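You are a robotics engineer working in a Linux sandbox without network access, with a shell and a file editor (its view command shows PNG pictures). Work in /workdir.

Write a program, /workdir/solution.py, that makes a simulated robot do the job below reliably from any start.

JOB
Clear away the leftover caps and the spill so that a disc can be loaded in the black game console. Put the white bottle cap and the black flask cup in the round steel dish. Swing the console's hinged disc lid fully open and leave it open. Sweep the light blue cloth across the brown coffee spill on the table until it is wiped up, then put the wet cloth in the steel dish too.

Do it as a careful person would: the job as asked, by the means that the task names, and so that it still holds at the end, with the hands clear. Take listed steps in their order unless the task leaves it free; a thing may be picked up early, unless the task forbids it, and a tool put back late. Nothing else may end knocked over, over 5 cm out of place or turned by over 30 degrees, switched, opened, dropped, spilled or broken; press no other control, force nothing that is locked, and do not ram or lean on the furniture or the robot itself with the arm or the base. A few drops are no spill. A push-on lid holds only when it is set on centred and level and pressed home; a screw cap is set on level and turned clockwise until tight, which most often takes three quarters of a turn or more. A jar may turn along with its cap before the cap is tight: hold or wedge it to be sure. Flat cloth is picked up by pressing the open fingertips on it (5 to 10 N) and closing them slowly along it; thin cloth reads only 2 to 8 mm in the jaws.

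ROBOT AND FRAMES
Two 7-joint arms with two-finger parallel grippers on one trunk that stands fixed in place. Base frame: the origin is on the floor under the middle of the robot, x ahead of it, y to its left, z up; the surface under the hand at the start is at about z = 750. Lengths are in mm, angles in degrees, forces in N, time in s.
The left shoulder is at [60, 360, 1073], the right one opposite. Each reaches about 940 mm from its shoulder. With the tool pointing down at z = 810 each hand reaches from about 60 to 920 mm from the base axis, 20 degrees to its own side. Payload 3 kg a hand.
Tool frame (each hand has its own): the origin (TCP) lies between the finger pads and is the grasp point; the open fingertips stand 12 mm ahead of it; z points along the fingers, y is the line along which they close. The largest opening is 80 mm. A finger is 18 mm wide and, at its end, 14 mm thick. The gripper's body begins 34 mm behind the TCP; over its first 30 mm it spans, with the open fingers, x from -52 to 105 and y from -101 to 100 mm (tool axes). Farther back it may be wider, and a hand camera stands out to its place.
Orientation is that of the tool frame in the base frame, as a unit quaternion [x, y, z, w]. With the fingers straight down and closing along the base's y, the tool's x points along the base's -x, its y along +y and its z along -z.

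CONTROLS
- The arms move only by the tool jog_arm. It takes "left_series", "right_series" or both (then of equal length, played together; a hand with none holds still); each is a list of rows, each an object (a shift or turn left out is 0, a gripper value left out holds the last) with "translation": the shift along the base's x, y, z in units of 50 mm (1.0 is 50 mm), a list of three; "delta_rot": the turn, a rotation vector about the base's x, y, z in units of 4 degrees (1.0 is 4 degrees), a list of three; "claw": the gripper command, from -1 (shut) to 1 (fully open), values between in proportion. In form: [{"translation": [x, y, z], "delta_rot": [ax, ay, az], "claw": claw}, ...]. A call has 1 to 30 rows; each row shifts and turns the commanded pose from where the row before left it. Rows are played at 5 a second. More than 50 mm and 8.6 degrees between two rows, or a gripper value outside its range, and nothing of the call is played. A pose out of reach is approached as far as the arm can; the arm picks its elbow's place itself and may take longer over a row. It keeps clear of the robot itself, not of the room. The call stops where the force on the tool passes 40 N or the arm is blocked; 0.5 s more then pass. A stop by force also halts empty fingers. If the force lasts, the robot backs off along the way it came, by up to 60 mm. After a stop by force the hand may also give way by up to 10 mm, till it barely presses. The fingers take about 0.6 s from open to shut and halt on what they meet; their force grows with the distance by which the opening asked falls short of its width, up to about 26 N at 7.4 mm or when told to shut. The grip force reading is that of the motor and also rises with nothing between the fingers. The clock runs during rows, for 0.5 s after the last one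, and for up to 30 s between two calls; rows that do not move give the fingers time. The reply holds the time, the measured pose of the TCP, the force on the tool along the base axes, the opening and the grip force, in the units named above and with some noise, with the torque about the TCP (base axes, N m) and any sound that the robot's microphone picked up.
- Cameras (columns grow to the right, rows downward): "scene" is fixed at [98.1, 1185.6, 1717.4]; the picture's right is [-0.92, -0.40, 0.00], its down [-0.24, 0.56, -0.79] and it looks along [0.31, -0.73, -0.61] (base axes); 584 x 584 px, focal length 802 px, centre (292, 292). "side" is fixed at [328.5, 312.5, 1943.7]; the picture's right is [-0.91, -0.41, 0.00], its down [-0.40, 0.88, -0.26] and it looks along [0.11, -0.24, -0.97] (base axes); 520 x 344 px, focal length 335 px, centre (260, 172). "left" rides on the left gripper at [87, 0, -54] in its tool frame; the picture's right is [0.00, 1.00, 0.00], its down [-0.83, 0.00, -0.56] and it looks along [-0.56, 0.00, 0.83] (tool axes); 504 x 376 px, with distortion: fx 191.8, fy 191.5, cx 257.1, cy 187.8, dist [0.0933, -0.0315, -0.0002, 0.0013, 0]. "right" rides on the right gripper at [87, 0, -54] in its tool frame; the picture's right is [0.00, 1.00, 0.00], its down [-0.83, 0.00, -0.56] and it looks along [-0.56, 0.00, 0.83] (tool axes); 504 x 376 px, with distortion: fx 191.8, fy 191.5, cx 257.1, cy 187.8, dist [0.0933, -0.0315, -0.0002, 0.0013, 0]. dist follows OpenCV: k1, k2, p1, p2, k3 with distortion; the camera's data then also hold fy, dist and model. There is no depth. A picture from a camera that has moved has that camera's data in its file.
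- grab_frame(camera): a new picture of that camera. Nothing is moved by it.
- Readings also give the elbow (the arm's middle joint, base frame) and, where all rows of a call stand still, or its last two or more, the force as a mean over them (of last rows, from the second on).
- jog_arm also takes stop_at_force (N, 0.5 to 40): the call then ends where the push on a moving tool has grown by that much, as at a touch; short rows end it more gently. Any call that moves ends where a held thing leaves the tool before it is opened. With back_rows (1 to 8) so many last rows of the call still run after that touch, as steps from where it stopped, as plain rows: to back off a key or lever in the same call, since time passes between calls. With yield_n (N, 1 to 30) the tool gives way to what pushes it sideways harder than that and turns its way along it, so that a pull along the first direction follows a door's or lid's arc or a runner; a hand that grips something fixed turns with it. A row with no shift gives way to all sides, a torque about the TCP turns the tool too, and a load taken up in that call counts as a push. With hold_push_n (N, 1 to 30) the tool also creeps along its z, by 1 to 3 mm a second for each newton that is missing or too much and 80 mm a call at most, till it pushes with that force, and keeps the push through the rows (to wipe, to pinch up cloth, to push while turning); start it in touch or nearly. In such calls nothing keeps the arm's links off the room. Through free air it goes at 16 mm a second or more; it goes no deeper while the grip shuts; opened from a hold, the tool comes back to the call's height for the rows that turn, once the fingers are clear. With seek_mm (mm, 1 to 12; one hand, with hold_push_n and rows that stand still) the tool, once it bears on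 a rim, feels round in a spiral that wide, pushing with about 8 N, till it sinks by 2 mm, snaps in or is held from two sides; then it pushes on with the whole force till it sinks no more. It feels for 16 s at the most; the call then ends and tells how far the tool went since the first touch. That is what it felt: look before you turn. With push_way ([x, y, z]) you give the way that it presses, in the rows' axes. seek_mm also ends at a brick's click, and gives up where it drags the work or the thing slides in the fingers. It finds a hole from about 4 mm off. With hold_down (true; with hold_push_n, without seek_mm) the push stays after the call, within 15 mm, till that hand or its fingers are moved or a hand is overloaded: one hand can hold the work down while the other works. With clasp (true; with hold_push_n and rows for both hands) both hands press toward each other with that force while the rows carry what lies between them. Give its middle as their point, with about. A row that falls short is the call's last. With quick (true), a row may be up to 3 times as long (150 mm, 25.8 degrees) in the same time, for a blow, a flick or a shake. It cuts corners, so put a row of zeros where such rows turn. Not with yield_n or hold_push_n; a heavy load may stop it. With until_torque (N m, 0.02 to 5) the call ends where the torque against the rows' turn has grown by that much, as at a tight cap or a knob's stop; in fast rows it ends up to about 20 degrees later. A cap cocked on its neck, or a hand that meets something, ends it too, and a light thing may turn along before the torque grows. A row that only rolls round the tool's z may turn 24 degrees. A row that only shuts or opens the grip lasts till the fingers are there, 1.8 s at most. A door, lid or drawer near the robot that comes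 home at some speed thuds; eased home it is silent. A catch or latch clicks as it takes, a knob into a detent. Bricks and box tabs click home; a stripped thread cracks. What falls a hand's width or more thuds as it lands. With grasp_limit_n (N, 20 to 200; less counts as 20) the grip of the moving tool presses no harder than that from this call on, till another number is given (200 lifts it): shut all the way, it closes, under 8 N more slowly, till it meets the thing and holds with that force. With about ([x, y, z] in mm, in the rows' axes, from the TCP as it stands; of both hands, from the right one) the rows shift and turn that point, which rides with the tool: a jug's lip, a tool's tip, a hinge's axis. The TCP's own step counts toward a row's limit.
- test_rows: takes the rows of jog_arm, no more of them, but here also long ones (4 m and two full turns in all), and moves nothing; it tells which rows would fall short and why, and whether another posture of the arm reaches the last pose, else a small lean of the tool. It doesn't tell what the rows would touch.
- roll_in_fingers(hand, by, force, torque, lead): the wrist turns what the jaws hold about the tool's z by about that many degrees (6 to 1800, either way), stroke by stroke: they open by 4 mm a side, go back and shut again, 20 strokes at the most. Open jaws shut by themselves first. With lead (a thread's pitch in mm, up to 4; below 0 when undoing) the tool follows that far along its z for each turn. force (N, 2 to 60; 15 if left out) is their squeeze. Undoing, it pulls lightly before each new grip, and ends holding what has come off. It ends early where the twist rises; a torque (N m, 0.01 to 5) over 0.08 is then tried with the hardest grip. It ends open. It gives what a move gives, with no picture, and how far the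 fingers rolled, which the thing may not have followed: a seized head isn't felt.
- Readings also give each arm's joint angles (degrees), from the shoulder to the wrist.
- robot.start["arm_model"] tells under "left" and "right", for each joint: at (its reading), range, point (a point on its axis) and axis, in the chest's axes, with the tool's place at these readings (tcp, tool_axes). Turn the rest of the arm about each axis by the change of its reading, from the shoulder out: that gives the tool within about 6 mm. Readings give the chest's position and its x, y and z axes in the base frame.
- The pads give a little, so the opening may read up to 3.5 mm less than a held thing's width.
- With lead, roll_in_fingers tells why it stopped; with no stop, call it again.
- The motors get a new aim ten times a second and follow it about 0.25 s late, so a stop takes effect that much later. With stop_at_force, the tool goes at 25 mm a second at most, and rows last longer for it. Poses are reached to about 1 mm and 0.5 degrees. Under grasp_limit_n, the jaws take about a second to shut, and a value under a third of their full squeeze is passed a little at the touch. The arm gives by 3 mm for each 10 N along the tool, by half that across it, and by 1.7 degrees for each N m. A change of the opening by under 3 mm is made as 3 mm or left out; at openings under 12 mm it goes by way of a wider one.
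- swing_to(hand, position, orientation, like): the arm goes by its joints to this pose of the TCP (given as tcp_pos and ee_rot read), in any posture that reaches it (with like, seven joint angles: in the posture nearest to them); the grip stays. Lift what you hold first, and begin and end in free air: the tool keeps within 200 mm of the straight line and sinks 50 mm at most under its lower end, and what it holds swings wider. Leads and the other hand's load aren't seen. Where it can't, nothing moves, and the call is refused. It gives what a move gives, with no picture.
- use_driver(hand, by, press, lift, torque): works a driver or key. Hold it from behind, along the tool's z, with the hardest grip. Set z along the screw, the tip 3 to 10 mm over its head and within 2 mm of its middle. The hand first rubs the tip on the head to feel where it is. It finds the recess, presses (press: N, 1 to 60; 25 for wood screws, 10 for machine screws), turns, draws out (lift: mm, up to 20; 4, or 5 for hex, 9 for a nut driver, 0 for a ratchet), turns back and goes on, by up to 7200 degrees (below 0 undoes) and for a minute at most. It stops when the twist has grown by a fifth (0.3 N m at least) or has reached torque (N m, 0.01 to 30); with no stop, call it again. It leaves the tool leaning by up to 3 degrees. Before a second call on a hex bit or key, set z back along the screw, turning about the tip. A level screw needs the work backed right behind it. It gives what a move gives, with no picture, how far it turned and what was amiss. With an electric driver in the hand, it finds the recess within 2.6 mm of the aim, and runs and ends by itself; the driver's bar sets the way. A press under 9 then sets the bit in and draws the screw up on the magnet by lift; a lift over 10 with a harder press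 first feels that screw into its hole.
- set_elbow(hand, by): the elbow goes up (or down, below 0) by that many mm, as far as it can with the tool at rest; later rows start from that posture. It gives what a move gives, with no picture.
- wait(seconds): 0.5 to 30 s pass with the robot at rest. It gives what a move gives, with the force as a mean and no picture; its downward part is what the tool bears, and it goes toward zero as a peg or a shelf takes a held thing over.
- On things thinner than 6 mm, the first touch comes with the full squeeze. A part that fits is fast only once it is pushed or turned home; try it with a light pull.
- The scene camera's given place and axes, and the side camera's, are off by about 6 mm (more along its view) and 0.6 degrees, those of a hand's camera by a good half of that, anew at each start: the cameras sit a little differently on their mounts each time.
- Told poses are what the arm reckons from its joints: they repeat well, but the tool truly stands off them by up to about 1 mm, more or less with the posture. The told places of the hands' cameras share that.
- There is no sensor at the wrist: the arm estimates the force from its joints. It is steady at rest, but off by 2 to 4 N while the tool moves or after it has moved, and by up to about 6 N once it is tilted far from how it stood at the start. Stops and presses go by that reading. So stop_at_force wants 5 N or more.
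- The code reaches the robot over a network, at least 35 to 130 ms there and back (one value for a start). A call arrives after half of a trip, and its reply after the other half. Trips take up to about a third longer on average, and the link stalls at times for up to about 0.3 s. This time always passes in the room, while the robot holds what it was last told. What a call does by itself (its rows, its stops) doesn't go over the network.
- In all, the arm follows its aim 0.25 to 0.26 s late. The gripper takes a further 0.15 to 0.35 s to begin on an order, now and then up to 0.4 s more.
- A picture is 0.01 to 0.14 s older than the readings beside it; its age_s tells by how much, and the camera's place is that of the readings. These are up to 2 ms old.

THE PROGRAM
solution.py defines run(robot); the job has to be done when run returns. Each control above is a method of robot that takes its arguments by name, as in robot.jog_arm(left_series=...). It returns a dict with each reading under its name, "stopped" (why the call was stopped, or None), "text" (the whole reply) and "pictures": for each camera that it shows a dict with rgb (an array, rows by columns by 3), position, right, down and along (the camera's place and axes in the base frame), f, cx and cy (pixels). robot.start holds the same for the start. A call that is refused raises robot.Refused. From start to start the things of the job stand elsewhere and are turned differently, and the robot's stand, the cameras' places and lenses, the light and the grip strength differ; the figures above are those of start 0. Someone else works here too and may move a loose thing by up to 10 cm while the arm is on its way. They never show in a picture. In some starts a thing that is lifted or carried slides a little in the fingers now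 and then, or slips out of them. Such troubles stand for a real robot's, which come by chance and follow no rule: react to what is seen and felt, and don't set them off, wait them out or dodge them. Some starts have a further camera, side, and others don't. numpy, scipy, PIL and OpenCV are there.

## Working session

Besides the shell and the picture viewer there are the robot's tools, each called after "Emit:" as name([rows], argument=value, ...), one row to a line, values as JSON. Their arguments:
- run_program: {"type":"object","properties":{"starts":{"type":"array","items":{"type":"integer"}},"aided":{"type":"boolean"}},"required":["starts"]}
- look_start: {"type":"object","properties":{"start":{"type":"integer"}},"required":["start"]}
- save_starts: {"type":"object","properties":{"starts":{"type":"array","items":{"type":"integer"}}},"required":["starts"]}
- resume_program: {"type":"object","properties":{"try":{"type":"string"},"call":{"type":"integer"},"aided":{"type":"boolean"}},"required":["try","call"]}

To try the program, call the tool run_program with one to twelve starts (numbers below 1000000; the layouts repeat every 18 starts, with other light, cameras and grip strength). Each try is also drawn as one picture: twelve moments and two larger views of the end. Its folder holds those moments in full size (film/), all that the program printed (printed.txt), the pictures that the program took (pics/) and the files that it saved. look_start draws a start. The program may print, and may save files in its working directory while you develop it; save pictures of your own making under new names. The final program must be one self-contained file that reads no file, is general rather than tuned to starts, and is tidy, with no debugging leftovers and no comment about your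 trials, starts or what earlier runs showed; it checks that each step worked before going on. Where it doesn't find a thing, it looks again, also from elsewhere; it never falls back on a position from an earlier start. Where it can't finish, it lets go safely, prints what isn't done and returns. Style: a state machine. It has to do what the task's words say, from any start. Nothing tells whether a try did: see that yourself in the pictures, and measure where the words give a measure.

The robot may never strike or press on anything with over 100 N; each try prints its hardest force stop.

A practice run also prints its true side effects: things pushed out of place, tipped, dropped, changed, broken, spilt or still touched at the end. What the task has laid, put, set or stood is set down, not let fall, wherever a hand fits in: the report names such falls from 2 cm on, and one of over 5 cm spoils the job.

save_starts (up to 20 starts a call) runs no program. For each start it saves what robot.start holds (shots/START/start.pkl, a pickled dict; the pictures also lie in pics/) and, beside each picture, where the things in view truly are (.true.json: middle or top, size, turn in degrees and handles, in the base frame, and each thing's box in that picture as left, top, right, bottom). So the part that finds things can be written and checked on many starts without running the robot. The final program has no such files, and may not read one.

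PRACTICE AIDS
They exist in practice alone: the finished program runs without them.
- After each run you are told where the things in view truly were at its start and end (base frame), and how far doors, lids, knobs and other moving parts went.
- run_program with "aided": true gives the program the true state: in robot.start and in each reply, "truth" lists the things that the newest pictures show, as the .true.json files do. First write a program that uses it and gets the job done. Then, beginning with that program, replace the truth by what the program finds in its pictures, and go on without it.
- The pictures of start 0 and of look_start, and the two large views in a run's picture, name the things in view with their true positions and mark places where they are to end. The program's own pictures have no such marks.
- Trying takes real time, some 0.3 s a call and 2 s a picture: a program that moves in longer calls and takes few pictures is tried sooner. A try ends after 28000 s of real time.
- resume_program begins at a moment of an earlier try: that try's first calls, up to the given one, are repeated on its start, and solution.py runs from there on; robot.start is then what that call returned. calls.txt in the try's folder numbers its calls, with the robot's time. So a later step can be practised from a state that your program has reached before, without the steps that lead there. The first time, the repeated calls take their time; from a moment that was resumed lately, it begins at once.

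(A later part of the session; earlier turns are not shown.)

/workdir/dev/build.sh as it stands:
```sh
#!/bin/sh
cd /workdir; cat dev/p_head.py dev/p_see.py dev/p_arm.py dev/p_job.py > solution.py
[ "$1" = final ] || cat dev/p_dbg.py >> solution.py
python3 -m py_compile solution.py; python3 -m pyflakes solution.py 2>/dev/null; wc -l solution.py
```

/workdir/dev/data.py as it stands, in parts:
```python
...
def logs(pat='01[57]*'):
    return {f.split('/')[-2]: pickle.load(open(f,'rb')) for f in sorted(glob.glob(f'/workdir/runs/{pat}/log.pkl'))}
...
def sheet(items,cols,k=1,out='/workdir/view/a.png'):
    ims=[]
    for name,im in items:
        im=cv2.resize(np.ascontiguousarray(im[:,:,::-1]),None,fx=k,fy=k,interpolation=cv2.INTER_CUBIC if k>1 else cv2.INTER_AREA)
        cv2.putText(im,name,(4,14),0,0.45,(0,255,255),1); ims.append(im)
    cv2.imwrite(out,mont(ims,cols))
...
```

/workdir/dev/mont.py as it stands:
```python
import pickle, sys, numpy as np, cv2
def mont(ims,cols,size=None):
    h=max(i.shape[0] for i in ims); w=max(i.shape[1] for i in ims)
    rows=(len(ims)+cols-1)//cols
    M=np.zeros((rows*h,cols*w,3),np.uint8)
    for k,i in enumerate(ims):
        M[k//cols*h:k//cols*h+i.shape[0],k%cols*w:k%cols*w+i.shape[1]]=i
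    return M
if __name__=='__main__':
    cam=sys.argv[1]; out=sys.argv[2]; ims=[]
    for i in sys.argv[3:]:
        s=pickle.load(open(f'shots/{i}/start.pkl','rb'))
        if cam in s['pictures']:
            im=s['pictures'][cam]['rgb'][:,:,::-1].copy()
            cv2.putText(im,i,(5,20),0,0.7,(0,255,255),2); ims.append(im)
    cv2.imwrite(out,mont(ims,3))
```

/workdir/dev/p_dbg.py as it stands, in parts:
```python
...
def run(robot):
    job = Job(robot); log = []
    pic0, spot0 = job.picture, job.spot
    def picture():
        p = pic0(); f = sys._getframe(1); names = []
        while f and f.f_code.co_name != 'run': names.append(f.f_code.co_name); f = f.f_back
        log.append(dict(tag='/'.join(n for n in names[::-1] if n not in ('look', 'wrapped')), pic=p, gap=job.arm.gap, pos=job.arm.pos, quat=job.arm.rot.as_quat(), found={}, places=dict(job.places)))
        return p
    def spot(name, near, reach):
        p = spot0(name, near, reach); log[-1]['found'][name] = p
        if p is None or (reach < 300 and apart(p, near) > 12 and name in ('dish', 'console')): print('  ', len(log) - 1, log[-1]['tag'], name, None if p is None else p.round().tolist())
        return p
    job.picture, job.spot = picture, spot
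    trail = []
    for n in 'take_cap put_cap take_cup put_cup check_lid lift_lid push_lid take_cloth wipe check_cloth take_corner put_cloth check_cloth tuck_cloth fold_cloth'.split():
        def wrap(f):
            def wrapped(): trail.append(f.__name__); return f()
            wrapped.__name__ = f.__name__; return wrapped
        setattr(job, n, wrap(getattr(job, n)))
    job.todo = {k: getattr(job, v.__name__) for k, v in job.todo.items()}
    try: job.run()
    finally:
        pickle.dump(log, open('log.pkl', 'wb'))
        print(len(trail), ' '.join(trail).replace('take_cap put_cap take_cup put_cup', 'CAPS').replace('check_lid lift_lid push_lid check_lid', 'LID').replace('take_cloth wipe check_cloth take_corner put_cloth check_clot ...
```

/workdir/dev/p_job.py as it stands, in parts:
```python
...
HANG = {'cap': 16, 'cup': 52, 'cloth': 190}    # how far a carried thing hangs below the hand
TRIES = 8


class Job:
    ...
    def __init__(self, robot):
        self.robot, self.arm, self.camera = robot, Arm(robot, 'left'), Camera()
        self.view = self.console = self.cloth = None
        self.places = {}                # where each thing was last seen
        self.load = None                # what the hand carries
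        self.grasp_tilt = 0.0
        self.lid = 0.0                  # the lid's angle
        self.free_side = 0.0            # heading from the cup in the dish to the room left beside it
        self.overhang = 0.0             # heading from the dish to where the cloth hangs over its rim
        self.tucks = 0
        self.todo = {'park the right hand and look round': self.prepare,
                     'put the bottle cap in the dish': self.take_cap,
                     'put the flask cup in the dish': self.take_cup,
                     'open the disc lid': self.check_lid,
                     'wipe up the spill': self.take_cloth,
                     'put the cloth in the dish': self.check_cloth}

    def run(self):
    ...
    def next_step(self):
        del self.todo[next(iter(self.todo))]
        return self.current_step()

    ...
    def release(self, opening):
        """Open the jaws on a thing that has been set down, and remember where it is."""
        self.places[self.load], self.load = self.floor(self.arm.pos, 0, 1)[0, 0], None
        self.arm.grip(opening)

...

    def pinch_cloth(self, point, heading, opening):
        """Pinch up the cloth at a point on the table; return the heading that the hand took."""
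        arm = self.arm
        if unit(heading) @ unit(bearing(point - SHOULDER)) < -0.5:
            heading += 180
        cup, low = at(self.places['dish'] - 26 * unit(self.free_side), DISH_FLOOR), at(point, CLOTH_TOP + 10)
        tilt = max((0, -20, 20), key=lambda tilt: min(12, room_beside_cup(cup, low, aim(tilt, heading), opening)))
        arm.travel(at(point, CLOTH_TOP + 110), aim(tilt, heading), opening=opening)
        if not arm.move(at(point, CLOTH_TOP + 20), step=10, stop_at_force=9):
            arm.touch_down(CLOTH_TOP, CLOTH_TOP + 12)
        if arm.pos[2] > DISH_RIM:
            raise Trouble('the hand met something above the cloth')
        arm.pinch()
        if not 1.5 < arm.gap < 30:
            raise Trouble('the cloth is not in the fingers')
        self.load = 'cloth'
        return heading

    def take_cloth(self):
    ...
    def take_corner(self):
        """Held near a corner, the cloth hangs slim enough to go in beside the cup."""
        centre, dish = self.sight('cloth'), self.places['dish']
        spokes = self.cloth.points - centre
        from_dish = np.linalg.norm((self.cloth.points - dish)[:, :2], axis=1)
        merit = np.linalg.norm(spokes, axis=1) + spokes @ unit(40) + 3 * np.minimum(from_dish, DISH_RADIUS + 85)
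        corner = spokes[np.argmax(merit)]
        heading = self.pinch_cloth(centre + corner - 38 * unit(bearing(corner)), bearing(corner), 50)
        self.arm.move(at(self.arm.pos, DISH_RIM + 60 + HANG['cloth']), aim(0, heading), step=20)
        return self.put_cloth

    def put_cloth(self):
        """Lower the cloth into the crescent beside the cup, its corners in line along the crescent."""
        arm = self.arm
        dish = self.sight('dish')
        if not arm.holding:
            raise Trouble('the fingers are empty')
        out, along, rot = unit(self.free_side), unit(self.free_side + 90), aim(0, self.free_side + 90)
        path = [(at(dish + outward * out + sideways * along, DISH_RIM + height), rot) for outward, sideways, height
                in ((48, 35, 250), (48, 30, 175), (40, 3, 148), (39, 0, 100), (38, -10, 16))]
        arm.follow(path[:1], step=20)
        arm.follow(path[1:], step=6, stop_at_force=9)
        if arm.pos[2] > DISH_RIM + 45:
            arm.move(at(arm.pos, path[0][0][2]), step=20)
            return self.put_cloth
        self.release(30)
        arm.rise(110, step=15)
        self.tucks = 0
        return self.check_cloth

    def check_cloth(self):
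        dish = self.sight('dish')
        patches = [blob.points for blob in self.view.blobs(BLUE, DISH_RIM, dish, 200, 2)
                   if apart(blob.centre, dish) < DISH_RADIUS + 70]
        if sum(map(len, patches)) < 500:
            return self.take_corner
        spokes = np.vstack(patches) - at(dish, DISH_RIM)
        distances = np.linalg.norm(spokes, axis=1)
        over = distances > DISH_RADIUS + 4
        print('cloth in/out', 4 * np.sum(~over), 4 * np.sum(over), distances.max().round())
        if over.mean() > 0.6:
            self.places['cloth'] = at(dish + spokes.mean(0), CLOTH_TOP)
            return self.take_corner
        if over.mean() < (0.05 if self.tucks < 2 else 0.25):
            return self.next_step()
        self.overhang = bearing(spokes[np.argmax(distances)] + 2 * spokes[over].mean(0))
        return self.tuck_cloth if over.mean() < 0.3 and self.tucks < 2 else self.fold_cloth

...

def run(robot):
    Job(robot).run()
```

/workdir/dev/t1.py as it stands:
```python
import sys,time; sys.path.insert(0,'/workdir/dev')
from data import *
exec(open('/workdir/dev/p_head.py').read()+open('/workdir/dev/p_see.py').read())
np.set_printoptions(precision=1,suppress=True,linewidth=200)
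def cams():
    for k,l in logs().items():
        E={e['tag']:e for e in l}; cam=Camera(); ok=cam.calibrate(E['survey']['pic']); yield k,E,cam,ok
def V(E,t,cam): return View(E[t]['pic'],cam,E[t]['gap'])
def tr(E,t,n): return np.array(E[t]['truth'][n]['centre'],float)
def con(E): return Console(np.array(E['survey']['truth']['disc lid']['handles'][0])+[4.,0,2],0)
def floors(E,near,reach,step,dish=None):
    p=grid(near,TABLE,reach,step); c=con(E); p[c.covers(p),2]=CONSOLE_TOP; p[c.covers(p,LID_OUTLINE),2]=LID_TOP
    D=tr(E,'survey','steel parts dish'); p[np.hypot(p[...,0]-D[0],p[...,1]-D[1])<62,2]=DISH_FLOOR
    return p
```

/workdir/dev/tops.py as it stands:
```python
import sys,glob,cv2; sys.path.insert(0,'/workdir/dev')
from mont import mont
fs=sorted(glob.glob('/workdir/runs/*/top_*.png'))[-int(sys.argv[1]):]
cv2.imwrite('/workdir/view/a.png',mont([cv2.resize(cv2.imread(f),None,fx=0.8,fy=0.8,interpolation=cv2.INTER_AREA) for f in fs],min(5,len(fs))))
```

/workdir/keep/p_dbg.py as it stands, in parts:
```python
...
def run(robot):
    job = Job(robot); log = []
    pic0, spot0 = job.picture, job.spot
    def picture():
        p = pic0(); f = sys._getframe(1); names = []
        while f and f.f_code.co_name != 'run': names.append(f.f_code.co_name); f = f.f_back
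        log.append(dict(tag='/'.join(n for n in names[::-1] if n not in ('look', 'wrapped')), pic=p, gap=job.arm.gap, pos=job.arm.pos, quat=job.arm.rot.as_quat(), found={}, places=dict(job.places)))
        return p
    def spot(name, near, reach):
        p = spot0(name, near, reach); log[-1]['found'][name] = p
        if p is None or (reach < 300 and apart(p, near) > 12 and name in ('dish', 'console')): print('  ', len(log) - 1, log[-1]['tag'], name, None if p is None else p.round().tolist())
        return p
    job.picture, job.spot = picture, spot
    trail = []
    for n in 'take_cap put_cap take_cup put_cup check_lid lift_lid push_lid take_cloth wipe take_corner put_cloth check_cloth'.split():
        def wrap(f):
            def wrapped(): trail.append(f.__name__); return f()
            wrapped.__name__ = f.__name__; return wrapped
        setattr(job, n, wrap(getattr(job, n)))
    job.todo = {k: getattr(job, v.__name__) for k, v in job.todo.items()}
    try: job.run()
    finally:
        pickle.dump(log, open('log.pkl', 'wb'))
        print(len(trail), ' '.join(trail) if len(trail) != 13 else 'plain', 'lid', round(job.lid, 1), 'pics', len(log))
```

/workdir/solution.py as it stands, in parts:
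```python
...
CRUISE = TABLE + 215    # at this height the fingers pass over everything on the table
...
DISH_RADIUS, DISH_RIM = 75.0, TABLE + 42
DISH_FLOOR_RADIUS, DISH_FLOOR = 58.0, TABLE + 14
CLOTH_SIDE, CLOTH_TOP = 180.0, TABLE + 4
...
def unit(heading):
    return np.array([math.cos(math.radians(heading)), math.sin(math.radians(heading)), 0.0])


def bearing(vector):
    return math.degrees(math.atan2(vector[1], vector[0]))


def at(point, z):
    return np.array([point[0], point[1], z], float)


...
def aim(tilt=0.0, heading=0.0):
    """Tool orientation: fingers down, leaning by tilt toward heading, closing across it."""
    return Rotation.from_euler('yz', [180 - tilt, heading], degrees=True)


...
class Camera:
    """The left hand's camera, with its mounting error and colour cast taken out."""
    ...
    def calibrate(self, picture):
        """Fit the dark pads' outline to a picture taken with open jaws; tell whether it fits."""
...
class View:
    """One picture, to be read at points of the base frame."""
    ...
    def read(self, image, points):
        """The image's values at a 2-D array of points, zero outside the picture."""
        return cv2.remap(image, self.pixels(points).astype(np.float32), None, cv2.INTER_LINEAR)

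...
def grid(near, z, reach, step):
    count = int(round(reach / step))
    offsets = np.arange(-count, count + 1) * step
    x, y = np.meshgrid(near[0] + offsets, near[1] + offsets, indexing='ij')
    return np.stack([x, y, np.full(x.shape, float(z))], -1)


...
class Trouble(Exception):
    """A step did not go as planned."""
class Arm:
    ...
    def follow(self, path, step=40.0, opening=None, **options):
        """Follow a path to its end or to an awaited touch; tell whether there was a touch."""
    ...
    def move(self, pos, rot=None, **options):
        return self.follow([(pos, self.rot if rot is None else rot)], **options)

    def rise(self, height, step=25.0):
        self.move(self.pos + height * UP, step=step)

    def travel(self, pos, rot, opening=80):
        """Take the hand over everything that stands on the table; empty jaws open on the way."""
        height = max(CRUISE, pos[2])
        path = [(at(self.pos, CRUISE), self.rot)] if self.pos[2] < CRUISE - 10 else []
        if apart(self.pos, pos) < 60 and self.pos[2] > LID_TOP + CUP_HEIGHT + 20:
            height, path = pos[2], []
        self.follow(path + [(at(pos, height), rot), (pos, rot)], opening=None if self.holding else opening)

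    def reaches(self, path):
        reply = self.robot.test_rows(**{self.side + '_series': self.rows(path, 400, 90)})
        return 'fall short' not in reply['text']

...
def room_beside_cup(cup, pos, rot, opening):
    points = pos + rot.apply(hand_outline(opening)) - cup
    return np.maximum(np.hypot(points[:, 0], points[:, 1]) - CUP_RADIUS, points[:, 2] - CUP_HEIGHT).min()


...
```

Emit:
resume_program(try="023_start105", call=98)

```text
start 105: the program ran to its end; ended at 331 s after 55 calls; force stops 0; side effects: none; picture: runs/038_start105/film.png
truly, at the start (base frame, mm): bottle cap middle [800.0, 220.0, 819.0], turned -90.0 degrees; steel parts dish middle [377.0, 82.0, 771.0], turned -101.0 degrees; flask cup middle [870.0, 270.0, 844.0], turned -90.0 degrees; disc lid middle [846.0, 253.0, 809.0], turned to -0.0 degrees (shut 0.0, open 100.0); microfibre cloth middle [400.0, 478.0, 753.0], its own corners [[304.0, 561.0, 754.0], [316.0, 383.0, 753.0], [495.0, 395.0, 755.0], [484.0, 574.0, 753.0]], 100% lying open; right thumb stick middle [607.0, 691.0, 791.0], turned to 0.0 degrees (shut 0.0, open 20.0); number four button middle [582.0, 707.0, 779.0], slid to -0.0 (shut 0.0, open 2.0); right stick dome middle [607.0, 691.0, 778.0], turned to 0.0 degrees (shut 0.0, open 20.0); number three button middle [582.0, 726.0, 779.0], slid to -0.0 (shut 0.0, open 2.0); number two button middle [582.0, 745.0, 779.0], slid to -0.0 (shut 0.0, open 2.0); link button middle [606.0, 735.0, 779.0], slid to -0.0 (shut 0.0, open 2.0); console video plug middle [615.0, 297.0, 755.0], turned -140.0 degrees; alcohol bottle middle [555.0, -211.0, 846.0], turned 0.0 degrees; video lead middle [712.0, 452.0, 754.0]; game controller middle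 [580.0, 735.0, 764.0], turned -90.0 degrees; number one button middle [582.0, 764.0, 779.0], slid to -0.0 (shut 0.0, open 2.0)
truly, at the end (base frame, mm): bottle cap middle [418.0, 103.0, 773.0], turned -76.0 degrees; steel parts dish middle [376.0, 81.0, 771.0], turned -103.0 degrees; flask cup middle [361.0, 101.0, 797.0], turned -128.0 degrees; disc lid middle [940.0, 253.0, 890.0], turned to 100.0 degrees (shut 0.0, open 100.0); microfibre cloth middle [378.0, 40.0, 789.0], its own corners [[336.0, 46.0, 767.0], [407.0, 118.0, 794.0], [316.0, 86.0, 771.0], [323.0, 50.0, 802.0]], 33% lying open; hook pick middle [595.0, -5.0, 758.0], turned 1.0 degrees; torch button middle [545.0, 170.0, 770.0], slid to -0.0 (shut 0.0, open 2.0); cotton bud middle [570.0, 42.0, 752.0], turned 17.0 degrees; pocket torch middle [545.0, 185.0, 760.0], turned -90.0 degrees; wooden toothpick middle [565.0, -52.0, 751.0], turned 13.0 degrees; small glass dish middle [625.0, -95.0, 767.0], turned -90.0 degrees; alcohol bottle middle [555.0, -211.0, 846.0], turned 0.0 degrees; console power plug middle [707.0, 102.0, 779.0], turned -90.0 degrees; console video plug middle [615.0, 297.0, 755.0], turned -140.0 degrees; flowered mug middle [609.0, -570.0, 802.0], turned -131.0 degrees; console power cord middle [742.0, 46.0, 763.0]
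truly, parts that move: disc lid turns from 0 (shut) to 100 (open) degrees: -0 at the start, -0 to 100 on the way, 100 at the end; right thumb stick turns from 0 (shut) to 20 (open) degrees: 0 at the start, 0 to 0 on the way, 0 at the end; number four button slides from 0 (shut) to 2 (open) mm: -0 at the start, -0 to -0 on the way, -0 at the end; right stick dome turns from 0 (shut) to 20 (open) degrees: 0 at the start, 0 to 0 on the way, 0 at the end; number three button slides from 0 (shut) to 2 (open) mm: -0 at the start, -0 to -0 on the way, -0 at the end; number two button slides from 0 (shut) to 2 (open) mm: -0 at the start, -0 to -0 on the way, -0 at the end; link button slides from 0 (shut) to 2 (open) mm: -0 at the start, -0 to -0 on the way, -0 at the end; number one button slides from 0 (shut) to 2 (open) mm: -0 at the start, -0 to -0 on the way, -0 at the end
restored 019_start105 6 put_cap/sight 1.5
cloth in/out 8580 3536 121.0
cloth in/out 8868 3204 118.0
cloth in/out 8924 3036 117.0
fold_cloth: stopped in row 15 (left hand): the held thing left the tool; the commanded pose is now the measured one
cloth in/out 3696 4504 163.0
cloth in/out 8640 8116 170.0
cloth in/out 7728 2476 107.0
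cloth in/out 7696 2628 110.0
cloth in/out 8020 2212 107.0
105 end in 7916 out 2296 max 106
All done.
```

```bash
cd /workdir; python3 dev/tops.py 2
```

```text
(no output)
```

View /workdir/view/a.png

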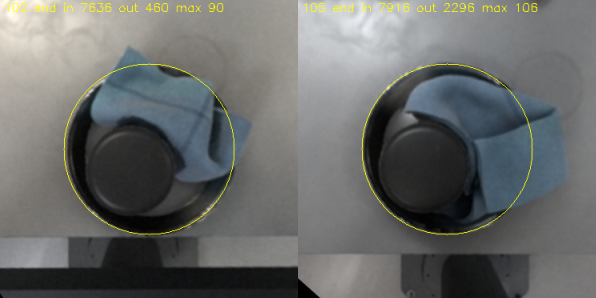

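```bash
cd /workdir; dev/build.sh; cp dev/p_*.py keep/; cp solution.py keep/v2.py
cat > dev/ends.py <<'E'
exec(open('/workdir/dev/t1.py').read())
items=[]
for k,l in logs(sys.argv[1]).items():
    cam=Camera(); cam.calibrate(l[0]['pic'])
    es=[e for e in l if e['tag'].startswith('check_cloth/sight')]
    for e in (es[1:2]+es[-1:] if len(sys.argv)>2 else es[-1:]):
        v=View(e['pic'],cam,e['gap']); d=e['found'].get('dish'); d=e['places']['dish'] if d is None else d
        im=v.read(v.rgb,grid(d,DISH_RIM,125,1))[::-1,::-1]
        im=np.ascontiguousarray(np.clip(im*(170/np.percentile(im,90)),0,255).astype(np.uint8)); cv2.circle(im,(125,125),75,(255,255,0),1)
        items.append((k[9:],im))
sheet(items,6,1)
E
```

```text
931 solution.py
```

Emit:
run_program(starts=[110,111,112,113,114,115])

```text
start 110: the program ran to its end; ended at 228 s after 110 calls; force stops 0; side effects: none; picture: runs/039_start110/film.png
truly, at the start (base frame, mm): bottle cap middle [750.0, 220.0, 819.0], turned -90.0 degrees; steel parts dish middle [310.0, 0.0, 771.0], turned -21.0 degrees; flask cup middle [820.0, 270.0, 844.0], turned -90.0 degrees; disc lid middle [796.0, 253.0, 809.0], turned to -0.0 degrees (shut 0.0, open 100.0); microfibre cloth middle [350.0, 478.0, 753.0], its own corners [[254.0, 561.0, 754.0], [266.0, 383.0, 753.0], [445.0, 395.0, 755.0], [434.0, 574.0, 753.0]], 100% lying open; alcohol bottle middle [495.0, -180.0, 846.0], turned -122.0 degrees; hook pick middle [545.0, -5.0, 758.0], turned 1.0 degrees; cotton bud middle [520.0, 42.0, 752.0], turned 17.0 degrees; wooden toothpick middle [515.0, -52.0, 751.0], turned 13.0 degrees; small glass dish middle [575.0, -95.0, 767.0], turned -90.0 degrees; torch button middle [495.0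, 170.0, 770.0], slid to -0.0 (shut 0.0, open 2.0); console power plug middle [657.0, 102.0, 779.0], turned -90.0 degrees; pocket torch middle [495.0, 185.0, 760.0], turned -90.0 degrees; console power button middle [722.0, 116.0, 807.0], slid to -0.0 (shut 0.0, open 2.0); console power cord middle [692.0, 46.0, 763.0]; console video plug middle [565.0, 297.0, 755.0], turned -140.0 degrees
truly, at the end (base frame, mm): bottle cap middle [354.0, 10.0, 773.0], turned -103.0 degrees; steel parts dish middle [308.0, 6.0, 771.0], turned -29.0 degrees; flask cup middle [298.0, 28.0, 797.0], turned -138.0 degrees; disc lid middle [890.0, 253.0, 890.0], turned to 100.0 degrees (shut 0.0, open 100.0); microfibre cloth middle [308.0, -30.0, 791.0], its own corners [[350.0, 15.0, 794.0], [282.0, -12.0, 768.0], [354.0, -14.0, 769.0], [351.0, -47.0, 799.0]], 19% lying open; flowered mug middle [559.0, -570.0, 802.0], turned -131.0 degrees; torch button middle [495.0, 170.0, 770.0], slid to -0.0 (shut 0.0, open 2.0); pocket torch middle [495.0, 185.0, 760.0], turned -90.0 degrees; console video plug middle [565.0, 297.0, 755.0], turned -140.0 degrees; cotton bud middle [520.0, 42.0, 752.0], turned 17.0 degrees; console power plug middle [657.0, 102.0, 779.0], turned -90.0 degrees; hook pick middle [545.0, -5.0, 758.0], turned 1.0 degrees; console power button middle [722.0, 116.0, 807.0], slid to -0.0 (shut 0.0, open 2.0)
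truly, parts that move: disc lid turns from 0 (shut) to 100 (open) degrees: -0 at the start, -0 to 100 on the way, 100 at the end; torch button slides from 0 (shut) to 2 (open) mm: -0 at the start, -0 to -0 on the way, -0 at the end; console power button slides from 0 (shut) to 2 (open) mm: -0 at the start, -0 to -0 on the way, -0 at the end; power strip switch turns from -12 (shut) to 12 (open) degrees: 12 at the start, 12 to 12 on the way, 12 at the end; monitor power button slides from 0 (shut) to 2 (open) mm: -0 at the start, -0 to -0 on the way, -0 at the end; disc spindle turns from 0 (shut) to 360 (open) degrees: 0 at the start, 0 to 0 on the way, 0 at the end; right thumb stick turns from 0 (shut) to 20 (open) degrees: 0 at the start, 0 to 0 on the way, 0 at the end; number four button slides from 0 (shut) to 2 (open) mm: -0 at the start, -0 to -0 on the way, -0 at the end
   16 wipe spill None
cloth in/out 5620 1032 97.0
cloth in/out 5940 548 91.0
cloth in/out 6240 316 86.0
All done.
22 CAPS LID take_cloth wipe check_cloth check_cloth take_corner put_cloth check_cloth check_cloth tuck check_cloth tuck check_cloth lid 97.5 pics 23

start 111: the program ran to its end; ended at 279 s after 126 calls; force stops 0; side effects: none; picture: runs/039_start111/film.png
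truly, at the start (base frame, mm): bottle cap middle [750.0, 170.0, 819.0], turned -90.0 degrees; steel parts dish middle [323.0, 59.0, 771.0], turned -123.0 degrees; flask cup middle [820.0, 220.0, 844.0], turned -90.0 degrees; disc lid middle [796.0, 203.0, 809.0], turned to -0.0 degrees (shut 0.0, open 100.0); microfibre cloth middle [350.0, 428.0, 753.0], its own corners [[254.0, 511.0, 754.0], [266.0, 333.0, 753.0], [445.0, 345.0, 755.0], [434.0, 524.0, 753.0]], 100% lying open; hook pick middle [545.0, -55.0, 758.0], turned 1.0 degrees; cotton bud middle [520.0, -8.0, 752.0], turned 17.0 degrees; wooden toothpick middle [515.0, -102.0, 751.0], turned 13.0 degrees; small glass dish middle [575.0, -145.0, 767.0], turned -90.0 degrees; alcohol bottle middle [511.0, -301.0, 846.0], turned -71.0 degrees; torch button middle [495.0, 120.0, 770.0], slid to -0.0 (shut 0.0, open 2.0); console power plug middle [657.0, 52.0, 779.0], turned -90.0 degrees; pocket torch middle [495.0, 135.0, 760.0], turned -90.0 degrees; right thumb stick middle [557.0, 641.0, 791.0], turned to 0.0 degrees (shut 0.0, open 20.0); console power button middle [722.0, 66.0, 807.0], slid to -0.0 (shut 0.0, open 2.0); console power cord middle [692.0, -4.0, 763.0]
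truly, at the end (base frame, mm): bottle cap middle [360.0, 71.0, 773.0], turned -96.0 degrees; steel parts dish middle [321.0, 60.0, 771.0], turned -126.0 degrees; flask cup middle [305.0, 78.0, 797.0], turned -135.0 degrees; disc lid middle [890.0, 203.0, 890.0], turned to 100.0 degrees (shut 0.0, open 100.0); microfibre cloth middle [321.0, 22.0, 788.0], its own corners [[381.0, 44.0, 777.0], [262.0, 78.0, 784.0], [385.0, 38.0, 791.0], [352.0, 73.0, 795.0]], 25% lying open; flowered mug middle [559.0, -620.0, 802.0], turned -132.0 degrees; alcohol bottle middle [511.0, -301.0, 846.0], turned -71.0 degrees; torch button middle [495.0, 120.0, 770.0], slid to -0.0 (shut 0.0, open 2.0); pocket torch middle [495.0, 135.0, 760.0], turned -90.0 degrees; console video plug middle [565.0, 247.0, 755.0], turned -140.0 degrees
truly, parts that move: disc lid turns from 0 (shut) to 100 (open) degrees: -0 at the start, -0 to 100 on the way, 100 at the end; torch button slides from 0 (shut) to 2 (open) mm: -0 at the start, -0 to -0 on the way, -0 at the end; right thumb stick turns from 0 (shut) to 20 (open) degrees: 0 at the start, 0 to 0 on the way, 0 at the end; console power button slides from 0 (shut) to 2 (open) mm: -0 at the start, -0 to -0 on the way, -0 at the end; right stick dome turns from 0 (shut) to 20 (open) degrees: 0 at the start, 0 to 0 on the way, 0 at the end; monitor screen turns from -3 (shut) to 12 (open) degrees: -0 at the start, -0 to -0 on the way, -0 at the end; number four button slides from 0 (shut) to 2 (open) mm: -0 at the start, -0 to -0 on the way, -0 at the end; number three button slides from 0 (shut) to 2 (open) mm: -0 at the start, -0 to -0 on the way, -0 at the end
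   16 wipe spill None
cloth in/out 6644 3176 121.0
fold_cloth: the cloth is not in the fingers
cloth in/out 6768 3060 120.0
fold_cloth: the cloth is not in the fingers
cloth in/out 6828 2908 118.0
cloth in/out 6872 2676 116.0
cloth in/out 7092 1116 102.0
All done.
28 CAPS LID take_cloth wipe check_cloth check_cloth take_corner put_cloth check_cloth check_cloth fold_cloth check_cloth check_cloth fold_cloth check_cloth check_cloth tuck check_cloth tuck check_cloth lid 97.5 pics 25

start 112: the program ran to its end; ended at 224 s after 113 calls; force stops 0; side effects: none; picture: runs/039_start112/film.png
truly, at the start (base frame, mm): bottle cap middle [750.0, 120.0, 819.0], turned -90.0 degrees; steel parts dish middle [290.0, -217.0, 771.0], turned 156.0 degrees; flask cup middle [820.0, 170.0, 844.0], turned -90.0 degrees; disc lid middle [796.0, 153.0, 809.0], turned to -0.0 degrees (shut 0.0, open 100.0); microfibre cloth middle [350.0, 378.0, 753.0], its own corners [[254.0, 461.0, 754.0], [266.0, 283.0, 753.0], [445.0, 295.0, 755.0], [434.0, 474.0, 753.0]], 100% lying open; alcohol bottle middle [582.0, -292.0, 846.0], turned -156.0 degrees; hook pick middle [545.0, -105.0, 758.0], turned 1.0 degrees; wooden toothpick middle [515.0, -152.0, 751.0], turned 13.0 degrees; cotton bud middle [520.0, -58.0, 752.0], turned 17.0 degrees; small glass dish middle [575.0, -195.0, 767.0], turned -90.0 degrees; console power plug middle [657.0, 2.0, 779.0], turned -90.0 degrees; console video plug middle [565.0, 197.0, 755.0], turned -140.0 degrees
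truly, at the end (base frame, mm): bottle cap middle [333.0, -220.0, 773.0], turned -109.0 degrees; steel parts dish middle [289.0, -217.0, 771.0], turned 155.0 degrees; flask cup middle [283.0, -194.0, 797.0], turned -149.0 degrees; disc lid middle [890.0, 153.0, 890.0], turned to 100.0 degrees (shut 0.0, open 100.0); microfibre cloth middle [278.0, -262.0, 792.0], its own corners [[307.0, -224.0, 798.0], [239.0, -268.0, 753.0], [323.0, -237.0, 768.0], [326.0, -215.0, 829.0]], 23% lying open; flowered mug middle [559.0, -670.0, 802.0], turned -132.0 degrees; torch button middle [495.0, 70.0, 770.0], slid to -0.0 (shut 0.0, open 2.0); console video plug middle [565.0, 197.0, 755.0], turned -140.0 degrees; pocket torch middle [495.0, 85.0, 760.0], turned -90.0 degrees; alcohol bottle middle [582.0, -292.0, 846.0], turned -156.0 degrees
truly, parts that move: disc lid turns from 0 (shut) to 100 (open) degrees: -0 at the start, -0 to 100 on the way, 100 at the end; console power button slides from 0 (shut) to 2 (open) mm: -0 at the start, -0 to -0 on the way, -0 at the end; torch button slides from 0 (shut) to 2 (open) mm: -0 at the start, -0 to -0 on the way, -0 at the end; power strip switch turns from -12 (shut) to 12 (open) degrees: 12 at the start, 12 to 12 on the way, 12 at the end; blue case lid turns from 0 (shut) to 178 (open) degrees: -0 at the start, -0 to -0 on the way, -0 at the end; monitor power button slides from 0 (shut) to 2 (open) mm: -0 at the start, -0 to -0 on the way, -0 at the end; disc spindle turns from 0 (shut) to 360 (open) degrees: 0 at the start, 0 to 0 on the way, 0 at the end; number four button slides from 0 (shut) to 2 (open) mm: -0 at the start, -0 to -0 on the way, -0 at the end
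   0 prepare dish None
   17 wipe spill None
cloth in/out 5920 2012 107.0
tuck_cloth: the left hand did not get to [256.0, -271.0, 873.0]
cloth in/out 5892 2040 107.0
tuck_cloth: the left hand did not get to [256.0, -272.0, 873.0]
cloth in/out 5840 1972 106.0
fold_cloth: the left hand did not get to [243.0, -296.0, 864.0]
cloth in/out 5892 1956 107.0
All done.
25 CAPS LID take_cloth wipe check_cloth check_cloth take_corner put_cloth check_cloth check_cloth tuck check_cloth tuck check_cloth fold_cloth check_cloth check_cloth lid 98.4 pics 25

start 113: the program ran to its end; ended at 220 s after 108 calls; force stops 0; side effects: none; picture: runs/039_start113/film.png
truly, at the start (base frame, mm): bottle cap middle [750.0, 170.0, 819.0], turned -90.0 degrees; steel parts dish middle [296.0, 84.0, 771.0], turned 89.0 degrees; flask cup middle [820.0, 220.0, 844.0], turned -90.0 degrees; disc lid middle [796.0, 203.0, 809.0], turned to -0.0 degrees (shut 0.0, open 100.0); microfibre cloth middle [350.0, 428.0, 753.0], its own corners [[254.0, 511.0, 754.0], [266.0, 333.0, 753.0], [445.0, 345.0, 755.0], [434.0, 524.0, 753.0]], 100% lying open; hook pick middle [545.0, -55.0, 758.0], turned 1.0 degrees; cotton bud middle [520.0, -8.0, 752.0], turned 17.0 degrees
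truly, at the end (base frame, mm): bottle cap middle [337.0, 105.0, 773.0], turned -98.0 degrees; steel parts dish middle [295.0, 85.0, 771.0], turned 88.0 degrees; flask cup middle [280.0, 103.0, 797.0], turned -135.0 degrees; disc lid middle [890.0, 203.0, 890.0], turned to 100.0 degrees (shut 0.0, open 100.0); microfibre cloth middle [315.0, 50.0, 794.0], its own corners [[309.0, 69.0, 769.0], [256.0, 54.0, 819.0], [339.0, -4.0, 752.0], [317.0, 70.0, 841.0]], 23% lying open; flowered mug middle [559.0, -620.0, 802.0], turned -131.0 degrees; torch button middle [495.0, 120.0, 770.0], slid to -0.0 (shut 0.0, open 2.0); pocket torch middle [495.0, 135.0, 760.0], turned -90.0 degrees; console video plug middle [565.0, 247.0, 755.0], turned -140.0 degrees; alcohol bottle middle [595.0, -267.0, 846.0], turned -156.0 degrees
truly, parts that move: disc lid turns from 0 (shut) to 100 (open) degrees: -0 at the start, -0 to 100 on the way, 100 at the end; console power button slides from 0 (shut) to 2 (open) mm: -0 at the start, -0 to -0 on the way, -0 at the end; torch button slides from 0 (shut) to 2 (open) mm: -0 at the start, -0 to -0 on the way, -0 at the end; power strip switch turns from -12 (shut) to 12 (open) degrees: 12 at the start, 12 to 12 on the way, 12 at the end; monitor power button slides from 0 (shut) to 2 (open) mm: -0 at the start, -0 to -0 on the way, -0 at the end; disc spindle turns from 0 (shut) to 360 (open) degrees: 0 at the start, 0 to 0 on the way, 0 at the end; right thumb stick turns from 0 (shut) to 20 (open) degrees: 0 at the start, 0 to 0 on the way, 0 at the end; left thumb stick turns from 0 (shut) to 20 (open) degrees: 0 at the start, 0 to 0 on the way, 0 at the end
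   16 wipe spill None
cloth in/out 5592 1188 108.0
cloth in/out 5372 1288 111.0
cloth in/out 5188 1204 108.0
All done.
22 CAPS LID take_cloth wipe check_cloth check_cloth take_corner put_cloth check_cloth check_cloth tuck check_cloth tuck check_cloth lid 98.1 pics 23

start 114: the program ran to its end; ended at 220 s after 106 calls; force stops 0; side effects: none; picture: runs/039_start114/film.png
truly, at the start (base frame, mm): bottle cap middle [800.0, 220.0, 819.0], turned -90.0 degrees; steel parts dish middle [369.0, 34.0, 771.0], turned 51.0 degrees; flask cup middle [870.0, 270.0, 844.0], turned -90.0 degrees; disc lid middle [846.0, 253.0, 809.0], turned to -0.0 degrees (shut 0.0, open 100.0); microfibre cloth middle [400.0, 478.0, 753.0], its own corners [[304.0, 561.0, 754.0], [316.0, 383.0, 753.0], [495.0, 395.0, 755.0], [484.0, 574.0, 753.0]], 100% lying open
truly, at the end (base frame, mm): bottle cap middle [411.0, 60.0, 773.0], turned -101.0 degrees; steel parts dish middle [371.0, 36.0, 771.0], turned 48.0 degrees; flask cup middle [356.0, 57.0, 797.0], turned -128.0 degrees; disc lid middle [940.0, 253.0, 890.0], turned to 100.0 degrees (shut 0.0, open 100.0); microfibre cloth middle [378.0, 5.0, 786.0], its own corners [[434.0, 33.0, 775.0], [343.0, 21.0, 768.0], [432.0, 24.0, 776.0], [414.0, 66.0, 793.0]], 19% lying open; flowered mug middle [609.0, -570.0, 802.0], turned -131.0 degrees; torch button middle [545.0, 170.0, 770.0], slid to -0.0 (shut 0.0, open 2.0); pocket torch middle [545.0, 185.0, 760.0], turned -90.0 degrees; console video plug middle [615.0, 297.0, 755.0], turned -140.0 degrees; cotton bud middle [570.0, 42.0, 752.0], turned 17.0 degrees
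truly, parts that move: disc lid turns from 0 (shut) to 100 (open) degrees: -0 at the start, -0 to 100 on the way, 100 at the end; console power button slides from 0 (shut) to 2 (open) mm: -0 at the start, -0 to -0 on the way, -0 at the end; torch button slides from 0 (shut) to 2 (open) mm: -0 at the start, -0 to -0 on the way, -0 at the end; power strip switch turns from -12 (shut) to 12 (open) degrees: 12 at the start, 12 to 12 on the way, 12 at the end; monitor power button slides from 0 (shut) to 2 (open) mm: -0 at the start, -0 to -0 on the way, -0 at the end; disc spindle turns from 0 (shut) to 360 (open) degrees: 0 at the start, 0 to 0 on the way, 0 at the end; right thumb stick turns from 0 (shut) to 20 (open) degrees: 0 at the start, 0 to 0 on the way, 0 at the end; number four button slides from 0 (shut) to 2 (open) mm: -0 at the start, -0 to -0 on the way, -0 at the end
   16 wipe spill None
cloth in/out 5964 976 96.0
cloth in/out 6504 0 78.0
All done.
19 CAPS LID take_cloth wipe check_cloth check_cloth take_corner put_cloth check_cloth check_cloth tuck check_cloth lid 97.8 pics 22

start 115: the program ran to its end; ended at 250 s after 119 calls; force stops 0; side effects: none; picture: runs/039_start115/film.png
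truly, at the start (base frame, mm): bottle cap middle [750.0, 120.0, 819.0], turned -90.0 degrees; steel parts dish middle [323.0, -50.0, 771.0], turned -160.0 degrees; flask cup middle [820.0, 170.0, 844.0], turned -90.0 degrees; disc lid middle [796.0, 153.0, 809.0], turned to -0.0 degrees (shut 0.0, open 100.0); microfibre cloth middle [350.0, 378.0, 753.0], its own corners [[254.0, 461.0, 754.0], [266.0, 283.0, 753.0], [445.0, 295.0, 755.0], [434.0, 474.0, 753.0]], 100% lying open; alcohol bottle middle [497.0, -251.0, 846.0], turned -173.0 degrees; hook pick middle [545.0, -105.0, 758.0], turned 1.0 degrees; cotton bud middle [520.0, -58.0, 752.0], turned 17.0 degrees; pocket torch middle [495.0, 85.0, 760.0], turned -90.0 degrees; wooden toothpick middle [515.0, -152.0, 751.0], turned 13.0 degrees; small glass dish middle [575.0, -195.0, 767.0], turned -90.0 degrees; console power plug middle [657.0, 2.0, 779.0], turned -90.0 degrees; console video plug middle [565.0, 197.0, 755.0], turned -140.0 degrees; right thumb stick middle [557.0, 591.0, 791.0], turned to 0.0 degrees (shut 0.0, open 20.0); console power button middle [722.0, 16.0, 807.0], slid to -0.0 (shut 0.0, open 2.0); number four button middle [532.0, 606.0, 779.0], slid to -0.0 (shut 0.0, open 2.0)
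truly, at the end (base frame, mm): bottle cap middle [365.0, -36.0, 773.0], turned -111.0 degrees; steel parts dish middle [319.0, -45.0, 771.0], turned -163.0 degrees; flask cup middle [316.0, -21.0, 797.0], turned -123.0 degrees; disc lid middle [890.0, 153.0, 890.0], turned to 100.0 degrees (shut 0.0, open 100.0); microfibre cloth middle [346.0, -80.0, 794.0], its own corners [[300.0, -76.0, 775.0], [321.0, -59.0, 767.0], [352.0, -50.0, 767.0], [365.0, -21.0, 809.0]], 23% lying open; flowered mug middle [559.0, -670.0, 802.0], turned -132.0 degrees; torch button middle [495.0, 70.0, 770.0], slid to -0.0 (shut 0.0, open 2.0); console video plug middle [565.0, 197.0, 755.0], turned -140.0 degrees; pocket torch middle [495.0, 85.0, 760.0], turned -90.0 degrees; alcohol bottle middle [497.0, -251.0, 846.0], turned -173.0 degrees
truly, parts that move: disc lid turns from 0 (shut) to 100 (open) degrees: -0 at the start, -0 to 100 on the way, 100 at the end; right thumb stick turns from 0 (shut) to 20 (open) degrees: 0 at the start, 0 to 0 on the way, 0 at the end; console power button slides from 0 (shut) to 2 (open) mm: -0 at the start, -0 to -0 on the way, -0 at the end; number four button slides from 0 (shut) to 2 (open) mm: -0 at the start, -0 to -0 on the way, -0 at the end; right stick dome turns from 0 (shut) to 20 (open) degrees: 0 at the start, 0 to 0 on the way, 0 at the end; torch button slides from 0 (shut) to 2 (open) mm: -0 at the start, -0 to -0 on the way, -0 at the end; power strip switch turns from -12 (shut) to 12 (open) degrees: 12 at the start, 12 to 12 on the way, 12 at the end; monitor power button slides from 0 (shut) to 2 (open) mm: -0 at the start, -0 to -0 on the way, -0 at the end
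   16 wipe spill None
cloth in/out 5376 2320 110.0
cloth in/out 6060 2072 106.0
cloth in/out 6164 1868 105.0
cloth in/out 6056 1644 103.0
All done.
25 CAPS LID take_cloth wipe check_cloth check_cloth take_corner put_cloth check_cloth check_cloth fold_cloth check_cloth check_cloth tuck check_cloth tuck check_cloth lid 98.3 pics 24
```

```bash
cd /workdir
python3 dev/ends.py '039*' x
```

```text
(no output)
```

View /workdir/view/a.png

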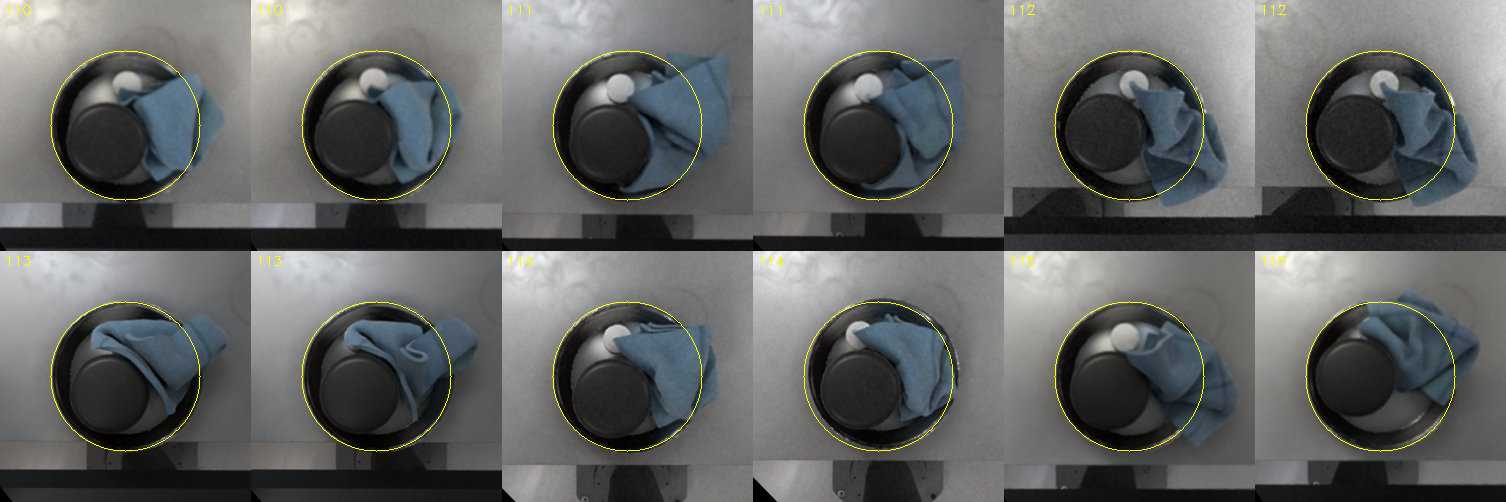

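```bash
cd /workdir; python3 - <<'E'
s=open('dev/p_job.py').read()
def rep(a,b,n=1):
    global s
    assert s.count(a)==n,(a,s.count(a)); s=s.replace(a,b)
a=s.index("    def pinch_cloth"); b=s.index("        if not arm.move(at(point, CLOTH_TOP + 20)")
s=s[:a]+'''    def aim_past_cup(self, pos, headings, opening):
        """An orientation within the arm's reach that keeps the hand off the cup in the dish."""
        cup = at(self.places['dish'] - 26 * unit(self.free_side), DISH_FLOOR)
        choices = [aim(tilt, heading) for heading in headings for tilt in (0, -10, -20, 15)]
        for rot in choices:
            if room_beside_cup(cup, pos, rot, opening) > 6 and self.arm.reaches([(at(pos, CRUISE), rot), (pos, rot)]):
                return rot
        raise Trouble('there is no room for the hand at the cloth')

    def pinch_cloth(self, point, heading, opening):
        arm = self.arm
        rot = self.aim_past_cup(at(point, CLOTH_TOP + 12), (heading, heading + 180), opening)
        arm.travel(at(point, CLOTH_TOP + 110), rot, opening=opening)
'''+s[b:]
rep("        self.load = 'cloth'\n        return heading\n","        self.load = 'cloth'\n")
rep("heading = self.pinch_cloth(centre + corner","self.pinch_cloth(centre + corner")
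rep("self.arm.move(at(self.arm.pos, DISH_RIM + 60 + HANG['cloth']), aim(0, heading), step=20)","self.arm.move(at(self.arm.pos, DISH_RIM + 60 + HANG['cloth']), step=20)")
rep("unit(self.free_side + 90), aim(0, self.free_side + 90)","unit(self.free_side + 90), aim(0, self.free_side + 55)")
rep("((48, 35, 250), (48, 30, 175), (40, 3, 148), (39, 0, 100), (38, -10, 16))","((68, 22, 250), (68, 22, 175), (35, 2, 148), (35, 8, 100), (36, 14, 16))")
rep('''        arm.rise(110, step=15)
        self.tucks = 0
''','''        arm.rise(110, step=15)
        self.tidyings = 0
''')
rep("        self.tucks = 0\n        self.todo","        self.tidyings = 0\n        self.todo")
a=s.index("        if over.mean() < (0.05 if"); b=s.index("def run(robot)")
s=s[:a]+'''        self.tidyings += 1
        if over.mean() < min(0.04 + 0.03 * self.tidyings, 0.25):    # a stiff fold may stay over the rim
            return self.next_step()
        self.overhang = bearing(spokes[np.argmax(distances)] + 2 * spokes[over].mean(0))
        return self.fold_cloth if over.mean() > 0.35 or self.tidyings % 3 == 0 else self.tuck_cloth

    def tuck_cloth(self):
        """Pressed down just inside the rim, a fold that stands out over it is drawn in."""
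        arm, dish = self.arm, self.places['dish']
        heading = self.free_side + np.clip(bearing(unit(self.overhang - self.free_side)), -70, 70)
        path = [at(dish + outward * unit(heading), z)
                for outward, z in ((60, DISH_RIM + 80), (58, DISH_RIM + 27), (42, DISH_FLOOR + 20))]
        rot = self.aim_past_cup(path[-1], ((heading + self.free_side) / 2, heading, self.free_side), 0)
        arm.travel(path[0], rot, opening=0)
        arm.follow([(pos, rot) for pos in path[1:]], step=5, stop_at_force=8)
        arm.rise(80, step=15)
        return self.check_cloth

    def fold_cloth(self):
        """Take a flap that lies out of the dish, lift it over the rim and lay it inside."""
        arm, dish, out = self.arm, self.places['dish'], unit(self.overhang)
        self.pinch_cloth(dish + (DISH_RADIUS + 18) * out, self.overhang, 80)
        path = [at(arm.pos, DISH_RIM + 30), at(dish + 70 * out, DISH_RIM + 75), at(dish + 30 * out, DISH_RIM + 75)]
        arm.follow([(pos, arm.rot) for pos in path], step=10)
        arm.move(at(dish + 40 * out, DISH_RIM + 2), step=6, stop_at_force=9)
        self.release(30)
        arm.rise(90, step=15)
        return self.check_cloth


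'''+s[b:]
rep("TRIES = 8\n","TRIES = 12\n")
open('dev/p_job.py','w').write(s)
s=open('dev/p_dbg.py').read()
s=s.replace("def wrapped(): trail.append(f.__name__); return f()","def wrapped():\n                if f.__name__ != 'check_cloth': trail.append(f.__name__)\n                return f()")
s=s.replace("take_cloth wipe check_cloth take_corner put_cloth check_cloth","take_cloth wipe take_corner put_cloth").replace(".replace('tuck_cloth check_cloth', 'tuck')",".replace('_cloth', '')")
s=s.replace("if p is None or (","if (p is None and log[-1]['tag'] not in ('wipe', 'prepare')) or (p is not None and ")
open('dev/p_dbg.py','w').write(s)
E
dev/build.sh; python3 - <<'E'
exec(open('/workdir/solution.py').read())
cup=np.array([-26,0,DISH_FLOOR])
for way in (0,-35,-70):
    print(way,'tuck',[round(room_beside_cup(cup,at(42*unit(way),784),aim(t,way/2),0)) for t in (0,-10,-20,15)],'fold',[round(room_beside_cup(cup,at(93*unit(way),766),aim(t,way),80)) for t in (0,-10,-20,15)],[round(room_beside_cup(cup,at(93*unit(way),766),aim(t,way+180),80)) for t in (0,-10,-20,15)])
E
```

```text
935 solution.py
0 tuck [0, 12, 18, -20] fold [-18, 0, 13, -34] [25, 18, 13, 39]
-35 tuck [0, 12, 16, -20] fold [-18, -3, 10, -32] [21, 13, 8, 34]
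-70 tuck [-1, 5, 6, -10] fold [-18, -3, 10, -32] [8, 1, -4, 22]
```

```bash
cd /workdir; sed -i 's/rot, opening) > 6 and/rot, opening) > 4 and/' dev/p_job.py; dev/build.sh
```

```text
935 solution.py
```

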